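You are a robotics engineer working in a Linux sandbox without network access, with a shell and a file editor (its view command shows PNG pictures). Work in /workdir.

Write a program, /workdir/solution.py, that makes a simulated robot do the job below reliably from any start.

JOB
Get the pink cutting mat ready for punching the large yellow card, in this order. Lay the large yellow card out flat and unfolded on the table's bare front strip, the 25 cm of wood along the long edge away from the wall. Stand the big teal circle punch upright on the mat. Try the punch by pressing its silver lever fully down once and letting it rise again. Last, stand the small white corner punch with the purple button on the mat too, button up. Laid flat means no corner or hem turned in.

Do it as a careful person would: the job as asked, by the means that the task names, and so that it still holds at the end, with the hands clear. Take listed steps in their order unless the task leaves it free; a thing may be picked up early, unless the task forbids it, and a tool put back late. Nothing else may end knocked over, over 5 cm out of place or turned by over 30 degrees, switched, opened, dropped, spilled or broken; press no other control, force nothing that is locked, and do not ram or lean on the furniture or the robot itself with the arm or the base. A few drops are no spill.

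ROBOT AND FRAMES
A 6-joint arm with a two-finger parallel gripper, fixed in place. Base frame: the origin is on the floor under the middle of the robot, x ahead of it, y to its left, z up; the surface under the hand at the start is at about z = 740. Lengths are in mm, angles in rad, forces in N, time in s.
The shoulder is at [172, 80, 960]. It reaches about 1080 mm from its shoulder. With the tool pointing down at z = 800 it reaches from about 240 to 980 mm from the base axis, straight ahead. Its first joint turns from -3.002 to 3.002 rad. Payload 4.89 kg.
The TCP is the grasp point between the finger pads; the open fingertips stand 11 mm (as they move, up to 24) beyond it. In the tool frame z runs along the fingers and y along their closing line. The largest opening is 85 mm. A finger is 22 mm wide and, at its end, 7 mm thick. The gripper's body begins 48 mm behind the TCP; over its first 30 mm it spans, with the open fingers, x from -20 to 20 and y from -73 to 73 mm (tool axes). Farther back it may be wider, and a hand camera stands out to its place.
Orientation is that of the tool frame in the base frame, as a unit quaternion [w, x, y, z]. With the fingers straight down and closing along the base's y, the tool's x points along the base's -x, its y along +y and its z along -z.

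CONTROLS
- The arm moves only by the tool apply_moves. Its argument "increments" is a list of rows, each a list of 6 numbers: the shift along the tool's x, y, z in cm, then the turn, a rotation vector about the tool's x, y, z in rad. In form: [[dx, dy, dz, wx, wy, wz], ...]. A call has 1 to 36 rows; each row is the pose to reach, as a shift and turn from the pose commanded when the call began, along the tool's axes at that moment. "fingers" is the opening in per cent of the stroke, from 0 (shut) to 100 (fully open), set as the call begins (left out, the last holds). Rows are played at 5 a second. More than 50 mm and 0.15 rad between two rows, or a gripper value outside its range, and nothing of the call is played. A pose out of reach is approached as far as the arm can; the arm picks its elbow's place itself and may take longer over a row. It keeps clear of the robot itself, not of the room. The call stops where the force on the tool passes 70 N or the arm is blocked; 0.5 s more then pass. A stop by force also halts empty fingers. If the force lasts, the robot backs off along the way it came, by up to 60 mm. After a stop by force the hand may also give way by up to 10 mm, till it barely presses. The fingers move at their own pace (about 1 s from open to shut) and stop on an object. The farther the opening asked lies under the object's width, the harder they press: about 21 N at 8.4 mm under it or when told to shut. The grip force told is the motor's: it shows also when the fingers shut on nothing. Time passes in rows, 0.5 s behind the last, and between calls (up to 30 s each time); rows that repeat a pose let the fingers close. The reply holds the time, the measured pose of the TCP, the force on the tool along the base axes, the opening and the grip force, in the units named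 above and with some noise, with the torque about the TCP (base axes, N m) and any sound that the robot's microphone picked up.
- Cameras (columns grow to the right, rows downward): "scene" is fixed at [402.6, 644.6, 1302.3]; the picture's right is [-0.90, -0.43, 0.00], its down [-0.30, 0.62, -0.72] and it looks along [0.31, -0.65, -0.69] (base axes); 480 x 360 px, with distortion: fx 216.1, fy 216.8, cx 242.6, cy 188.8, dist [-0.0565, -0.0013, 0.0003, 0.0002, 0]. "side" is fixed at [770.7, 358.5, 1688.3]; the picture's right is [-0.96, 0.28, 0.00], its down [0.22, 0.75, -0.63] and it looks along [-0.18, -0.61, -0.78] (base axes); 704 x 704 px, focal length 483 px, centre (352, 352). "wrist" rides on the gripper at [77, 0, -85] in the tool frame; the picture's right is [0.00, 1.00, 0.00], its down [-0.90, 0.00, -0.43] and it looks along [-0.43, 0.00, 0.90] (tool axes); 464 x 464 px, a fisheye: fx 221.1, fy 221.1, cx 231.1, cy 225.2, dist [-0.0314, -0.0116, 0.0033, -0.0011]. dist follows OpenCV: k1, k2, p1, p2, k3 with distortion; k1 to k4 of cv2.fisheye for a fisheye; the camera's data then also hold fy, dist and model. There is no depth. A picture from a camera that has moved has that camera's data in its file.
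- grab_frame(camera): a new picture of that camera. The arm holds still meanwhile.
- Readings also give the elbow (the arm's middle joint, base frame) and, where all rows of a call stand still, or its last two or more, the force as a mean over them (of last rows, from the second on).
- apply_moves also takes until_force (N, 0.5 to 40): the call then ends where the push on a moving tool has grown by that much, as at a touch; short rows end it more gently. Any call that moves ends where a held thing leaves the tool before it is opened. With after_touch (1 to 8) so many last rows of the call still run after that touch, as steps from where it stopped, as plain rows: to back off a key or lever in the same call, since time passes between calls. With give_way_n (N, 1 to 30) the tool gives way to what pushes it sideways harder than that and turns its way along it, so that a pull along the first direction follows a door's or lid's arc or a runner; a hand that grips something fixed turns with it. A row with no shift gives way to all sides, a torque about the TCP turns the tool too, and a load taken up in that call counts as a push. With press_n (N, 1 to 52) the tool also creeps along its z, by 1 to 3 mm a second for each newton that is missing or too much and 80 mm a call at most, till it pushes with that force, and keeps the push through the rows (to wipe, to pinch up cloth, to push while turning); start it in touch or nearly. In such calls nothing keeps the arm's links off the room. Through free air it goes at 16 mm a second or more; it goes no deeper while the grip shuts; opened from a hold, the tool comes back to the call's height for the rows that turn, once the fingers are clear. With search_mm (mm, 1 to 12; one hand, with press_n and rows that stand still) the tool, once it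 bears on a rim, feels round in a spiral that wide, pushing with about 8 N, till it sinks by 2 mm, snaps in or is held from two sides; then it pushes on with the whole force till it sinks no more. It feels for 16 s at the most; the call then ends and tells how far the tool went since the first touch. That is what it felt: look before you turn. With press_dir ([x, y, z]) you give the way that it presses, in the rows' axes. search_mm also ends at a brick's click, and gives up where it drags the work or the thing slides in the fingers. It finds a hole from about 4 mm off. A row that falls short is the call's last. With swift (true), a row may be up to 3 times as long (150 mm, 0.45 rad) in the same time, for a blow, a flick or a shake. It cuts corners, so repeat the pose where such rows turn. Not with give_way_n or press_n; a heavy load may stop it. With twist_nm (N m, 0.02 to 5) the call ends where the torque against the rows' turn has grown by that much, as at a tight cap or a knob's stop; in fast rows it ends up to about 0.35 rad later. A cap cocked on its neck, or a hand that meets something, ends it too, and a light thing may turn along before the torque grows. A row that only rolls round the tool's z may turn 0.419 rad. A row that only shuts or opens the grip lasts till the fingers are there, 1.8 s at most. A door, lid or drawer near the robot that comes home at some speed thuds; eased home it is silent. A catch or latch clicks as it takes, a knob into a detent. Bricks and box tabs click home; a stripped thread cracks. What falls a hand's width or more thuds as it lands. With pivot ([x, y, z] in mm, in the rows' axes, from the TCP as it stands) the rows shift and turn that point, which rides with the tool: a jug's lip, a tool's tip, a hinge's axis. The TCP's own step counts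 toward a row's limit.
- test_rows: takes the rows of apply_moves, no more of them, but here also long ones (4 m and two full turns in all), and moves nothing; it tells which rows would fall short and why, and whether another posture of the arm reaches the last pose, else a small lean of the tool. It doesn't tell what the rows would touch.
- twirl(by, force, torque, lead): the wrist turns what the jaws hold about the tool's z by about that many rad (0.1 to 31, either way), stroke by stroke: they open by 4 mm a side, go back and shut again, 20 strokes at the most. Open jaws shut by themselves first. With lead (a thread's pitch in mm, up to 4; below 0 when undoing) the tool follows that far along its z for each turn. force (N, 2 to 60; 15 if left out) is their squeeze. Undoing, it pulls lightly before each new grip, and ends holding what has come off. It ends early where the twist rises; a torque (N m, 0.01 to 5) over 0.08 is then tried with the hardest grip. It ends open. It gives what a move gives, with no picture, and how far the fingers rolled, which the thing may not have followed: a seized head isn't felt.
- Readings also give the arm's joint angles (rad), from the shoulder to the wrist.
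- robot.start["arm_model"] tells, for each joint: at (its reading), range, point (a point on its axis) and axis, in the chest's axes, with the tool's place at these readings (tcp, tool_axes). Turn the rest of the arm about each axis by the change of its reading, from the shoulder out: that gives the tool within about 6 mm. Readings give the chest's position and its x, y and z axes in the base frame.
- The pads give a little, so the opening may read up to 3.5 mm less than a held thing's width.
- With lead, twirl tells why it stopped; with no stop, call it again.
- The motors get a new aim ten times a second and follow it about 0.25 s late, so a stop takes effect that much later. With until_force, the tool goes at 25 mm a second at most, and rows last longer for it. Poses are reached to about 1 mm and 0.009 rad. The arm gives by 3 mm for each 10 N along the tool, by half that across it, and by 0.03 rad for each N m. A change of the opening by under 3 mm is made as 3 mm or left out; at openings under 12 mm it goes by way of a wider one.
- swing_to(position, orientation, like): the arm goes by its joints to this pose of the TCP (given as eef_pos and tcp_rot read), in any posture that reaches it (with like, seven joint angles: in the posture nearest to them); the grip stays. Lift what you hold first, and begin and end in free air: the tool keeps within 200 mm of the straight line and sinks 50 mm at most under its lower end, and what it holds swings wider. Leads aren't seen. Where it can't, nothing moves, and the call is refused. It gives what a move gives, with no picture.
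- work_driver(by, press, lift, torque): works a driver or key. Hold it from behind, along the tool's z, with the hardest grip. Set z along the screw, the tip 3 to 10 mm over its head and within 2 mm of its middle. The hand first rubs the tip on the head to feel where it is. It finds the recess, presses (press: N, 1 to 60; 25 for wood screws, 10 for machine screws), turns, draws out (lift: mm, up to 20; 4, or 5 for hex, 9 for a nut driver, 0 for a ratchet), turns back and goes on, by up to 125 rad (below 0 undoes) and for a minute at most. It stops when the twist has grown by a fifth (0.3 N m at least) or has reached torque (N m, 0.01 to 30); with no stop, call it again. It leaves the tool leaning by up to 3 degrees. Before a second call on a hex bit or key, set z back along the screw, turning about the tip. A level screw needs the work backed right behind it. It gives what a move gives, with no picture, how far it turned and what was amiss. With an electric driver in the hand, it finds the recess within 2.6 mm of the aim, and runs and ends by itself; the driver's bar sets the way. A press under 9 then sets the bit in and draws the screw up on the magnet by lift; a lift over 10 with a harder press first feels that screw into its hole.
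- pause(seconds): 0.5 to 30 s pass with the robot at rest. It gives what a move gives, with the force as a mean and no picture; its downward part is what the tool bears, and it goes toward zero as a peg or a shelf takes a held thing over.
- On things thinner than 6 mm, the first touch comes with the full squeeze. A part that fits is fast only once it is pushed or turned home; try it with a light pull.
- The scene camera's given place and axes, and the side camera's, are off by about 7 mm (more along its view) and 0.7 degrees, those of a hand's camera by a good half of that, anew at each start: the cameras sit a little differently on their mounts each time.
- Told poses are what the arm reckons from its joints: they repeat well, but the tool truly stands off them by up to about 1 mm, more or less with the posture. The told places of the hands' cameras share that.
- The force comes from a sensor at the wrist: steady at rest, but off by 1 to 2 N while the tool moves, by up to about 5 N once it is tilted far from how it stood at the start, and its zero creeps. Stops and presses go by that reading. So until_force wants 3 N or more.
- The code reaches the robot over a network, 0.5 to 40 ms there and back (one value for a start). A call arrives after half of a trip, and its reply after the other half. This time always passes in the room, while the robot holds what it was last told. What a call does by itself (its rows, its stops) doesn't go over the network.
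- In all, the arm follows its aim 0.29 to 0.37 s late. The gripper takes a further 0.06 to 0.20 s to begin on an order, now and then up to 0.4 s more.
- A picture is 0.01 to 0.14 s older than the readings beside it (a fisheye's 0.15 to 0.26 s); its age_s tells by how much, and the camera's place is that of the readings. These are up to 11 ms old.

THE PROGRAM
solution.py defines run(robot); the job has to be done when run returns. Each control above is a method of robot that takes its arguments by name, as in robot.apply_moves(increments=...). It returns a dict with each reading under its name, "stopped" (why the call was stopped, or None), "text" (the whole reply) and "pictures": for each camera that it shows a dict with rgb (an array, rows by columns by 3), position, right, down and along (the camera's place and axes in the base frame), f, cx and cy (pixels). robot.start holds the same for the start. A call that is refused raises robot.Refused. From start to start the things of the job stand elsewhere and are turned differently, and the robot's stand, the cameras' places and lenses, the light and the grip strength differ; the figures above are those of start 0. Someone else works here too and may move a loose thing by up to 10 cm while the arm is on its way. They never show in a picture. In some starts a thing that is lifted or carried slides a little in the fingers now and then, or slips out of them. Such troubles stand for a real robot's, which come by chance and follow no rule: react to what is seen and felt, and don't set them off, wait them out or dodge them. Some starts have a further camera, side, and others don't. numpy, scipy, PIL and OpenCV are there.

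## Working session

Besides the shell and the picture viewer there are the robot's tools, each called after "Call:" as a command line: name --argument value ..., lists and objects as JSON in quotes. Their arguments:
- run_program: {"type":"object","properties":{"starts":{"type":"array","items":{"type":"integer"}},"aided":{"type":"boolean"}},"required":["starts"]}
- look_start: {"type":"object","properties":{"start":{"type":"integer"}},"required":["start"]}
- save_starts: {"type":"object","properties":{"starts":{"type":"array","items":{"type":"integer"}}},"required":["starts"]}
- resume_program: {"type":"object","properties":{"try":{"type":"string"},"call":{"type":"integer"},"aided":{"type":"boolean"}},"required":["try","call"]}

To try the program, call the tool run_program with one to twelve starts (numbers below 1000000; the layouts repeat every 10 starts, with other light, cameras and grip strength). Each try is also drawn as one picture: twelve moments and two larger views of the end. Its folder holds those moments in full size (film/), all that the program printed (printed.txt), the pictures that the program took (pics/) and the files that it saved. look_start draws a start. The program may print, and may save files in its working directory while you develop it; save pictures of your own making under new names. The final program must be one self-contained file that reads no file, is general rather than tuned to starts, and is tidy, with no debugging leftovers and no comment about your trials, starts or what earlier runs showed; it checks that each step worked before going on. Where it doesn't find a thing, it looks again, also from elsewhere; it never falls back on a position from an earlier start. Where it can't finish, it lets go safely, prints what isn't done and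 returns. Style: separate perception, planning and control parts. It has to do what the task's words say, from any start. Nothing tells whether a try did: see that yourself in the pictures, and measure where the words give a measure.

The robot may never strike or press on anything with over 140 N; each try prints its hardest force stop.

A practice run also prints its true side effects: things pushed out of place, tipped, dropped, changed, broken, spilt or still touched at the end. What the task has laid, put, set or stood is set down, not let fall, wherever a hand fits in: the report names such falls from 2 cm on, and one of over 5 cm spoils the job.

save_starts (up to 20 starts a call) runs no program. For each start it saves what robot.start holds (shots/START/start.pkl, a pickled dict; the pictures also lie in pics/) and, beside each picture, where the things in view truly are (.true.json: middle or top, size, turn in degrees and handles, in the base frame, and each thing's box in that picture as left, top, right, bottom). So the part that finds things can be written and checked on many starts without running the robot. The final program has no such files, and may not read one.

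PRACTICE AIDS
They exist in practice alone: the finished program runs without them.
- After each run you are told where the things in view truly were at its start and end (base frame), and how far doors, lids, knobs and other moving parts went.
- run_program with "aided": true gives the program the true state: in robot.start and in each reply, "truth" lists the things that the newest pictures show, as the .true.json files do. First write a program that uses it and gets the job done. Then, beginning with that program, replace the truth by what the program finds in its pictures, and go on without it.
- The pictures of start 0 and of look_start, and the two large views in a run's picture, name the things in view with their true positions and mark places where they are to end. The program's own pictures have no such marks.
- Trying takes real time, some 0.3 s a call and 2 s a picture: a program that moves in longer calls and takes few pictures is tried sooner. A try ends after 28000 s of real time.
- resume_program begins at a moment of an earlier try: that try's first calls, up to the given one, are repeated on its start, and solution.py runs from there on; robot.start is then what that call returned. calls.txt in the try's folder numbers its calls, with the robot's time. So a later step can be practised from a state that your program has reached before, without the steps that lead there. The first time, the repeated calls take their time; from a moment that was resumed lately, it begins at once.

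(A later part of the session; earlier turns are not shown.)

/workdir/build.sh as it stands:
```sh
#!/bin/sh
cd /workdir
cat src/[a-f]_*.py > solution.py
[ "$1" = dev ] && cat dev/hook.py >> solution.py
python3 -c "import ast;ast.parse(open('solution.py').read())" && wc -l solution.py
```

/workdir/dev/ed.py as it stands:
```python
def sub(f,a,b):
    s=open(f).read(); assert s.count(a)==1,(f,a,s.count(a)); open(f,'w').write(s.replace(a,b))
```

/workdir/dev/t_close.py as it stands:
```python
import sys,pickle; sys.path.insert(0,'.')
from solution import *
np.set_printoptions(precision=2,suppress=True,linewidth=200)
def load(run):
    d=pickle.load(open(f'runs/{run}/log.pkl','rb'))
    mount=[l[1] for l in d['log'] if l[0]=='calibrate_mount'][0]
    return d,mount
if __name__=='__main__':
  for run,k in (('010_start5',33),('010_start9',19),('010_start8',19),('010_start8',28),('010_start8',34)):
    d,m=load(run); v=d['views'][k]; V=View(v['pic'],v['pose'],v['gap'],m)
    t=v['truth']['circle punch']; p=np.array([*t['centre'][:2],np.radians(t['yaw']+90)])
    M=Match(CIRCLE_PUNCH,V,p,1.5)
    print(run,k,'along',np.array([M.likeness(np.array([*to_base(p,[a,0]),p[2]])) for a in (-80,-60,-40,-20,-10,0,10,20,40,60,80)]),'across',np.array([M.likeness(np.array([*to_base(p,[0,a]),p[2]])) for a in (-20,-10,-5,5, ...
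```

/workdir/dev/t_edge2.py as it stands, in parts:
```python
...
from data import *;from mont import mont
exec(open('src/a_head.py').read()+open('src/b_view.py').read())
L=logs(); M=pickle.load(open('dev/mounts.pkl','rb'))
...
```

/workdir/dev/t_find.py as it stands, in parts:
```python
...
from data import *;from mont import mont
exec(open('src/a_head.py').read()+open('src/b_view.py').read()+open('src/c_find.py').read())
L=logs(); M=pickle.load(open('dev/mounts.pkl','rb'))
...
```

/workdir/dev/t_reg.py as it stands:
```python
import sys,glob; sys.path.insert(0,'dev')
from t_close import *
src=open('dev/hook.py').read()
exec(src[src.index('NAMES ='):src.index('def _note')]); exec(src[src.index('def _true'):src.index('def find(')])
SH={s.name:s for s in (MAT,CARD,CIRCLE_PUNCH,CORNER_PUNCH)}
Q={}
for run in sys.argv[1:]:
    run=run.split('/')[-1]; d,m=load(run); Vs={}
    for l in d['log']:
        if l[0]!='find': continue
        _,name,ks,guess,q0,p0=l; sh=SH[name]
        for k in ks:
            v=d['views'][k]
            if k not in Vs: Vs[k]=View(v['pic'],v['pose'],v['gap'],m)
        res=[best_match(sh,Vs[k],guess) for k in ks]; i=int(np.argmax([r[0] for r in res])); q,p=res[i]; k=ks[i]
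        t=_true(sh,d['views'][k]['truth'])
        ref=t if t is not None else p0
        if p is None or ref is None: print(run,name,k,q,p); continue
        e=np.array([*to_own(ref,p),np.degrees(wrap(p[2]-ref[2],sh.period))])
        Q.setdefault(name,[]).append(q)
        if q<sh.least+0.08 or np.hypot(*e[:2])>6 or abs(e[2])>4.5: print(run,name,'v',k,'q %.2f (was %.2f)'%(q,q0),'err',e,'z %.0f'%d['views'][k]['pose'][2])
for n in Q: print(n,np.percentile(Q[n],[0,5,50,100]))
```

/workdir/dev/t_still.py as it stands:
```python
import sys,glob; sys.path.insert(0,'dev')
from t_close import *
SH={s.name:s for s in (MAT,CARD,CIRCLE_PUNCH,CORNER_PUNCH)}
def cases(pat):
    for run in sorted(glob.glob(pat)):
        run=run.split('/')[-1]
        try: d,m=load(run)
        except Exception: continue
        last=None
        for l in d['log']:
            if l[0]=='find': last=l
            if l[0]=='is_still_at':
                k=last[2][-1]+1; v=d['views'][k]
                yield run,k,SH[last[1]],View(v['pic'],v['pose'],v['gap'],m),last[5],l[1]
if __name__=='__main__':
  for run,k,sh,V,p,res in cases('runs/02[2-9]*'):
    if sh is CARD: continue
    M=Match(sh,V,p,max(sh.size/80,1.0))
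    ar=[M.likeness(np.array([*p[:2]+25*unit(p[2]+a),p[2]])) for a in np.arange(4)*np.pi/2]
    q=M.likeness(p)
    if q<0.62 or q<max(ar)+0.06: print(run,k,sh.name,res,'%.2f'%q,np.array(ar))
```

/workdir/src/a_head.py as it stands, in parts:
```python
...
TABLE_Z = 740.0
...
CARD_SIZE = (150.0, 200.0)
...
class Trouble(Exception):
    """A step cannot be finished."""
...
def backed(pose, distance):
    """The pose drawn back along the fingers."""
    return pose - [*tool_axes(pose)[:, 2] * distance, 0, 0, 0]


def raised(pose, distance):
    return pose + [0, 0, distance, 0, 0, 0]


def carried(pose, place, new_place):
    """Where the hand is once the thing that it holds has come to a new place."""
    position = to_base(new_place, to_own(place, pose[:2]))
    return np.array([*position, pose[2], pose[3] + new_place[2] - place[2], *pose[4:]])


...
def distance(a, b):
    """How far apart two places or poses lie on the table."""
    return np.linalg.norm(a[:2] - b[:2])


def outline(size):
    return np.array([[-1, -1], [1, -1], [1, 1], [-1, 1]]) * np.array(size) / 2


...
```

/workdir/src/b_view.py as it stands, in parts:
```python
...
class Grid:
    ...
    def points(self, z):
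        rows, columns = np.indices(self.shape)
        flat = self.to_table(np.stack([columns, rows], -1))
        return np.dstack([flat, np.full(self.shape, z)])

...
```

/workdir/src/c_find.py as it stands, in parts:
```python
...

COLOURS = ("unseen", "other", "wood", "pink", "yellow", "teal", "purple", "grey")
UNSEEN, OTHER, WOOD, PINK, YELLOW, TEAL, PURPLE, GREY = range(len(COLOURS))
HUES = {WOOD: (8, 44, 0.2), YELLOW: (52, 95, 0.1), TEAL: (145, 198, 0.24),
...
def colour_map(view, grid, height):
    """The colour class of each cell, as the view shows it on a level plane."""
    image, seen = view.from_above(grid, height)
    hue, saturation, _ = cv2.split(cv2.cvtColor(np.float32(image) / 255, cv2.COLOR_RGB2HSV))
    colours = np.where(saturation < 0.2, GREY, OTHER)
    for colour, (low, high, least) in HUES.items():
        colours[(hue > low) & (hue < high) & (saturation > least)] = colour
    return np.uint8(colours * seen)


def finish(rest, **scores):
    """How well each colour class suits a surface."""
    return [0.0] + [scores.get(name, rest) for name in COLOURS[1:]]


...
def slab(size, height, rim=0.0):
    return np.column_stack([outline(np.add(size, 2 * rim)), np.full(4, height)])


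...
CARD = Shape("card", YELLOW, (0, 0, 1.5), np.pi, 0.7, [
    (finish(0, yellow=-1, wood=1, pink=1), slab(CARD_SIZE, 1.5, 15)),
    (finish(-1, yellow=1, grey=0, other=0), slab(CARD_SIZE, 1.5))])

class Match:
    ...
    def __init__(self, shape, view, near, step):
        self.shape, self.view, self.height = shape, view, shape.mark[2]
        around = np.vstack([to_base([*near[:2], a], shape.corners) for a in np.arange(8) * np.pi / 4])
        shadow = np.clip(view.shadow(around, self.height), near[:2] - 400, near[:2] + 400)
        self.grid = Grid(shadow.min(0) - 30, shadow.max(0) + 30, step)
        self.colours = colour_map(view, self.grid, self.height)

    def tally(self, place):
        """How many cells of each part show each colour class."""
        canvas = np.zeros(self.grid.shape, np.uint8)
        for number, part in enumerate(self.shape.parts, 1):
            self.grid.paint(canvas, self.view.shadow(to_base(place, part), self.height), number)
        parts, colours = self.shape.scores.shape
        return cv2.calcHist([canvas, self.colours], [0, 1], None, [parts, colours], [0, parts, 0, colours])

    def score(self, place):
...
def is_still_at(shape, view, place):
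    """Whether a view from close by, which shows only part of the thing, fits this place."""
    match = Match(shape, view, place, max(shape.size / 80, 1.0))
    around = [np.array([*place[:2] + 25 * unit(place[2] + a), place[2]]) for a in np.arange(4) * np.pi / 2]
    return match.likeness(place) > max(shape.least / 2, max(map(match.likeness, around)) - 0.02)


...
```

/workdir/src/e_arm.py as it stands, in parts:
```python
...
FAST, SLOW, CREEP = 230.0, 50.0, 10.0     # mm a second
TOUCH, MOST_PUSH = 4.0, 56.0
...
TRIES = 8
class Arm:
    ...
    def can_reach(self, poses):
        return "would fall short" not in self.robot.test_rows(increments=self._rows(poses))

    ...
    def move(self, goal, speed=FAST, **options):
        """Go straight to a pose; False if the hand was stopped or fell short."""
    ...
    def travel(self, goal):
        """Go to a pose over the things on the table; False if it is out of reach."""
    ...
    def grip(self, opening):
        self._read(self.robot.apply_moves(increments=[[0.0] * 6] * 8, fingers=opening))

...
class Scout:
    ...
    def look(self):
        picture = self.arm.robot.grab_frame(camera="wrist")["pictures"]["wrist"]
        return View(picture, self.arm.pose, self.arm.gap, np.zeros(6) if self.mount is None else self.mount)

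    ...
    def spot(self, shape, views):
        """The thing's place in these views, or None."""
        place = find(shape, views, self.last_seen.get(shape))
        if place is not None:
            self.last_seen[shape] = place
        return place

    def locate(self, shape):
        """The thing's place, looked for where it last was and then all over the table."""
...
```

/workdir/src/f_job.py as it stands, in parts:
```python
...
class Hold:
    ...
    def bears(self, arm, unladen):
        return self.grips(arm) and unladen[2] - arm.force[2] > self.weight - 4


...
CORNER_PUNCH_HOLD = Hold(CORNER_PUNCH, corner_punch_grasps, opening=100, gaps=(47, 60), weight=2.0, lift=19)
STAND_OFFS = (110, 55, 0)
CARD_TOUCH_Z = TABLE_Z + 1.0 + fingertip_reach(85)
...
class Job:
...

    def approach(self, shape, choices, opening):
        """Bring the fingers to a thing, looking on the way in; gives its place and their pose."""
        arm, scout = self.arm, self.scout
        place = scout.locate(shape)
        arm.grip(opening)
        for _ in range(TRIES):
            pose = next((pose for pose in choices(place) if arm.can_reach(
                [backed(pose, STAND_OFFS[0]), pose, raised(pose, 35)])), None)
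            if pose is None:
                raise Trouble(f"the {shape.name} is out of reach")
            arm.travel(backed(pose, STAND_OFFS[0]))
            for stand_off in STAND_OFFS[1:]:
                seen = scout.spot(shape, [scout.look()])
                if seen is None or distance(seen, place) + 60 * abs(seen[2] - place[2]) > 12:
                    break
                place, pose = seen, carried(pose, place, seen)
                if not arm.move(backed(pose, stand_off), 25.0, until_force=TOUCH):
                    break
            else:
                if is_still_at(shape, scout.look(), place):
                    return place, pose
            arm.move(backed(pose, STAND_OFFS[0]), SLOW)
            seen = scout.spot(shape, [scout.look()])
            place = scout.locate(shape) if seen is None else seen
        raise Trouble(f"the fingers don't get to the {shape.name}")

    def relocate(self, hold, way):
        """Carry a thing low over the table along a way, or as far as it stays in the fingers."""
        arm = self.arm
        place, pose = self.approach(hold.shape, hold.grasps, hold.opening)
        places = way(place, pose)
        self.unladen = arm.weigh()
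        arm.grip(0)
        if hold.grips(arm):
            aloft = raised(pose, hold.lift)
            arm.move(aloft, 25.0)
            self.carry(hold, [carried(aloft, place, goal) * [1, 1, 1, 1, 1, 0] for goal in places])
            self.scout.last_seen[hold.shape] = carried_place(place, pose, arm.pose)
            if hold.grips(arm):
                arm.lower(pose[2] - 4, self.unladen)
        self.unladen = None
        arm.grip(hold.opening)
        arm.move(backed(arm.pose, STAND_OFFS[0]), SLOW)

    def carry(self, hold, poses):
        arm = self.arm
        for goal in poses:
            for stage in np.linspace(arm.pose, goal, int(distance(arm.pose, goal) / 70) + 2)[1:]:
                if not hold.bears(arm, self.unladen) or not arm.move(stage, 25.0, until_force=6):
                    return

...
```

```bash
cd /workdir && cp -r src dev/src_024 && cat > /tmp/e.py <<'E'
import sys; sys.path.insert(0,'dev')
from ed import sub
c='src/c_find.py'
sub(c,'''"purple", "grey")
UNSEEN, OTHER, WOOD, PINK, YELLOW, TEAL, PURPLE, GREY = range(len(COLOURS))''','''"purple", "grey", "glare")
UNSEEN, OTHER, WOOD, PINK, YELLOW, TEAL, PURPLE, GREY, GLARE = range(len(COLOURS))''')
sub(c,'''    hue, saturation, _ = cv2.split(cv2.cvtColor(np.float32(image) / 255, cv2.COLOR_RGB2HSV))
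    colours = np.where(saturation < 0.2, GREY, OTHER)
''','''    hue, saturation, value = cv2.split(cv2.cvtColor(np.float32(image) / 255, cv2.COLOR_RGB2HSV))
    colours = np.where(saturation < 0.2, np.where(value > 0.87, GLARE, GREY), OTHER)
''')
sub(c,'''    """How well each colour class suits a surface."""
''','''    """How well each colour class suits a surface; glare counts as grey unless it is named."""
    scores.setdefault("glare", scores.get("grey", rest))
''')
sub(c,'''    (finish(0, yellow=-1, wood=1, pink=1), slab(CARD_SIZE, 1.5, 15)),
    (finish(-1, yellow=1, grey=0, other=0), slab(CARD_SIZE, 1.5))])''','''    (finish(0.3, yellow=-1, glare=-0.5, wood=1, pink=1), slab(CARD_SIZE, 1.5, 15)),
    (finish(-1, yellow=1, glare=0.85, grey=0, other=0), slab(CARD_SIZE, 1.5))])''')
sub(c,'''        self.colours = colour_map(view, self.grid, self.height)

    def tally(self, place):
        """How many cells of each part show each colour class."""
''','''        self.colours = colour_map(view, self.grid, self.height).ravel()
        sight = self.grid.points(TABLE_Z + self.height) - view.position
        self.areas = np.linalg.norm(sight / sight[..., 2:], axis=2).ravel() ** -3    # in the picture

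    def tally(self, place):
        """How much of each part shows each colour class."""
''')
sub(c,'''        parts, colours = self.shape.scores.shape
        return cv2.calcHist([canvas, self.colours], [0, 1], None, [parts, colours], [0, parts, 0, colours])
''','''        pairs = canvas.ravel() * len(COLOURS) + self.colours
        return np.bincount(pairs, self.areas, self.shape.scores.size).reshape(-1, len(COLOURS))
''')
sub(c,'max(shape.least / 2, max(map(match.likeness, around)) - 0.02)','max(0.75 * shape.least, max(map(match.likeness, around)) - 0.02)')
E
python3 /tmp/e.py && ./build.sh && time (ls -d runs/022* runs/024* runs/018* | xargs -P 6 -n 4 python3 dev/t_reg.py) 2>&1 | cut -c1-140; nproc
```

```text
992 solution.py
mat [0.83 0.84 0.87 0.97]
card [0.94 0.95 0.98 0.99]
circle punch [0.86 0.86 0.9  0.91]
corner punch [0.73 0.74 0.81 0.87]
024_start210 card v 40 q 0.00 (was 0.00) err [0. 0. 0.] z 1080
024_start210 card v 41 q 0.00 (was 0.00) err [0. 0. 0.] z 1053
024_start210 card v 42 q 0.49 (was 0.17) err [-1.07 -0.46 -1.  ] z 1102
024_start210 card v 44 q 0.00 (was 0.00) err [0. 0. 0.] z 1050
mat [0.83 0.84 0.87 0.97]
card [0.   0.32 0.98 0.99]
circle punch [0.79 0.79 0.89 0.93]
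corner punch [0.74 0.75 0.81 0.87]
024_start276 card v 43 q 0.00 (was 0.00) err [0. 0. 0.] z 1078
024_start276 card v 44 q 0.00 (was 0.00) err [0. 0. 0.] z 1050
024_start276 card v 47 q 0.00 (was 0.00) err [0. 0. 0.] z 1051
024_start276 card v 49 q 0.14 (was 0.10) err [-0.98  0.    1.  ] z 1090
mat [0.84 0.84 0.87 0.97]
card [0.   0.05 0.98 0.99]
circle punch [0.84 0.87 0.9  0.93]
corner punch [0.78 0.79 0.82 0.87]
024_start232 corner punch v 44 q 0.65 (was 0.63) err [-0.21 -0.01  0.08] z 990
mat [0.83 0.84 0.86 0.98]
card [0.94 0.94 0.97 0.99]
circle punch [0.7  0.76 0.83 0.92]
corner punch [0.65 0.69 0.76 0.86]
mat [0.83 0.84 0.88 0.97]
card [0.94 0.95 0.98 1.  ]
circle punch [0.78 0.81 0.87 0.93]
corner punch [0.77 0.77 0.82 0.89]
2
real	1m50.207s
user	3m13.816s
sys	0m7.129s
```

```bash
cd /workdir && cat > /tmp/e.py <<'E'
import sys; sys.path.insert(0,'dev')
from ed import sub
f='src/f_job.py'
s=open(f).read()
a=s.index('    def approach('); b=s.index('    def relocate(')
s=s[:a]+'''    def approach(self, shape, choices, opening):
        """Bring the fingers to a thing, looking on the way in; gives its place and their pose."""
        arm, scout = self.arm, self.scout
        place, confirmed = scout.locate(shape), False
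        arm.grip(opening)
        for _ in range(TRIES):
            pose = next((pose for pose in choices(place) if arm.can_reach(
                [backed(pose, STAND_OFF), pose, raised(pose, 35)])), None)
            if pose is None:
                raise Trouble(f"the {shape.name} is out of reach")
            arm.travel(backed(pose, STAND_OFF))
            for stand_off in (55, 30):
                seen = scout.spot(shape, [scout.look()])
                if not agree(seen, place):
                    break
                place, pose = seen, carried(pose, place, seen)
                if not arm.move(backed(pose, stand_off), 25.0, until_force=TOUCH):
                    break
            else:
                def still():
                    return confirmed or is_still_at(shape, scout.look(), place)

                if still() and arm.move(pose, 15.0, until_force=TOUCH) and still():
                    return place, pose
            arm.move(backed(pose, STAND_OFF), SLOW)
            seen = scout.spot(shape, [scout.look()])
            confirmed = agree(seen, place)
            place = scout.locate(shape) if seen is None else seen
        raise Trouble(f"the fingers don't get to the {shape.name}")

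'''+s[b:]
open(f,'w').write(s)
sub(f,'STAND_OFFS = (110, 55, 0)','STAND_OFF = 110.0')
sub(f,'STAND_OFFS[0]','STAND_OFF')
sub(f,'''    def carry(self, hold, poses):
        arm = self.arm
''','''    def carry(self, hold, poses):
        """Go through the poses while the hand bears the thing and nothing keeps stopping it."""
        arm = self.arm
''')
sub(f,'''                if not hold.bears(arm, self.unladen) or not arm.move(stage, 25.0, until_force=6):
''','''                if not any(hold.bears(arm, self.unladen) and arm.move(stage, 25.0, until_force=6)
                           for _ in range(2)):
''')
sub('src/a_head.py','''def outline(size):''','''def agree(seen, place):
    """Whether a thing was seen, and at about this place."""
    return seen is not None and distance(seen, place) + 60 * abs(seen[2] - place[2]) < 12


def outline(size):''')
E
python3 /tmp/e.py; sed -n 40,85p src/f_job.py
```

```text
        self.scout = Scout(self.arm)
        self.edge = None
        self.unladen = None         # the force on the hand without the thing that it holds
        self.strip_cleared = False

    # Reaching and carrying

    def approach(self, shape, choices, opening):
        """Bring the fingers to a thing, looking on the way in; gives its place and their pose."""
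        arm, scout = self.arm, self.scout
        place, confirmed = scout.locate(shape), False
        arm.grip(opening)
        for _ in range(TRIES):
            pose = next((pose for pose in choices(place) if arm.can_reach(
                [backed(pose, STAND_OFF), pose, raised(pose, 35)])), None)
            if pose is None:
                raise Trouble(f"the {shape.name} is out of reach")
            arm.travel(backed(pose, STAND_OFF))
            for stand_off in (55, 30):
                seen = scout.spot(shape, [scout.look()])
                if not agree(seen, place):
                    break
                place, pose = seen, carried(pose, place, seen)
                if not arm.move(backed(pose, stand_off), 25.0, until_force=TOUCH):
                    break
            else:
                def still():
                    return confirmed or is_still_at(shape, scout.look(), place)

                if still() and arm.move(pose, 15.0, until_force=TOUCH) and still():
                    return place, pose
            arm.move(backed(pose, STAND_OFF), SLOW)
            seen = scout.spot(shape, [scout.look()])
            confirmed = agree(seen, place)
            place = scout.locate(shape) if seen is None else seen
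        raise Trouble(f"the fingers don't get to the {shape.name}")

    def relocate(self, hold, way):
        """Carry a thing low over the table along a way, or as far as it stays in the fingers."""
        arm = self.arm
        place, pose = self.approach(hold.shape, hold.grasps, hold.opening)
        places = way(place, pose)
        self.unladen = arm.weigh()
        arm.grip(0)
        if hold.grips(arm):
            aloft = raised(pose, hold.lift)
```

```bash
cd /workdir && cat > /tmp/e.py <<'E'
import sys; sys.path.insert(0,'dev')
from ed import sub
f='src/f_job.py'
s=open(f).read()
a=s.index('    def approach('); b=s.index('    def relocate(')
s=s[:a]+'''    def approach(self, shape, choices, opening):
        """Bring the fingers to a thing, looking on the way in; gives its place and their pose.

        Close views show only part of the thing, so the last tries go by the farther ones alone.
        """
        arm, scout = self.arm, self.scout
        place = scout.locate(shape)
        arm.grip(opening)
        for attempt in range(TRIES):
            pose = next((pose for pose in choices(place) if arm.can_reach(
                [backed(pose, STAND_OFFS[0]), pose, raised(pose, 35)])), None)
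            if pose is None:
                raise Trouble(f"the {shape.name} is out of reach")
            arm.travel(backed(pose, STAND_OFFS[0]))
            for stand_off in STAND_OFFS:
                if not arm.move(backed(pose, stand_off), 20.0, until_force=TOUCH):
                    break
                if stand_off > CLOSE:
                    seen = scout.spot(shape, [scout.look()])
                    if not agree(seen, place):
                        break
                    place, pose = seen, carried(pose, place, seen)
                elif attempt < TRIES / 2 and not is_still_at(shape, scout.look(), place):
                    break
            else:
                return place, pose
            arm.move(backed(pose, STAND_OFFS[0]), SLOW)
            seen = scout.spot(shape, [scout.look()])
            place = scout.locate(shape) if seen is None else seen
        raise Trouble(f"the fingers don't get to the {shape.name}")

'''+s[b:]
open(f,'w').write(s)
sub(f,'STAND_OFF = 110.0','STAND_OFFS = (110, 55, 30, 0)\nCLOSE = 50          # the stand-off under which a thing no longer fits into the picture')
sub(f,'backed(arm.pose, STAND_OFF)','backed(arm.pose, STAND_OFFS[0])')
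E
python3 /tmp/e.py; ./build.sh; sed -i 's/k=last\[2\]\[-1\]+1;/k=last[2][-1]+1+nth; nth+=1;/; s/if l\[0\]==.find.: last=l/if l[0]=="find": last=l; nth=0/' dev/t_still.py; python3 dev/t_still.py; ./build.sh dev
```

```text
1005 solution.py
1089 solution.py
```

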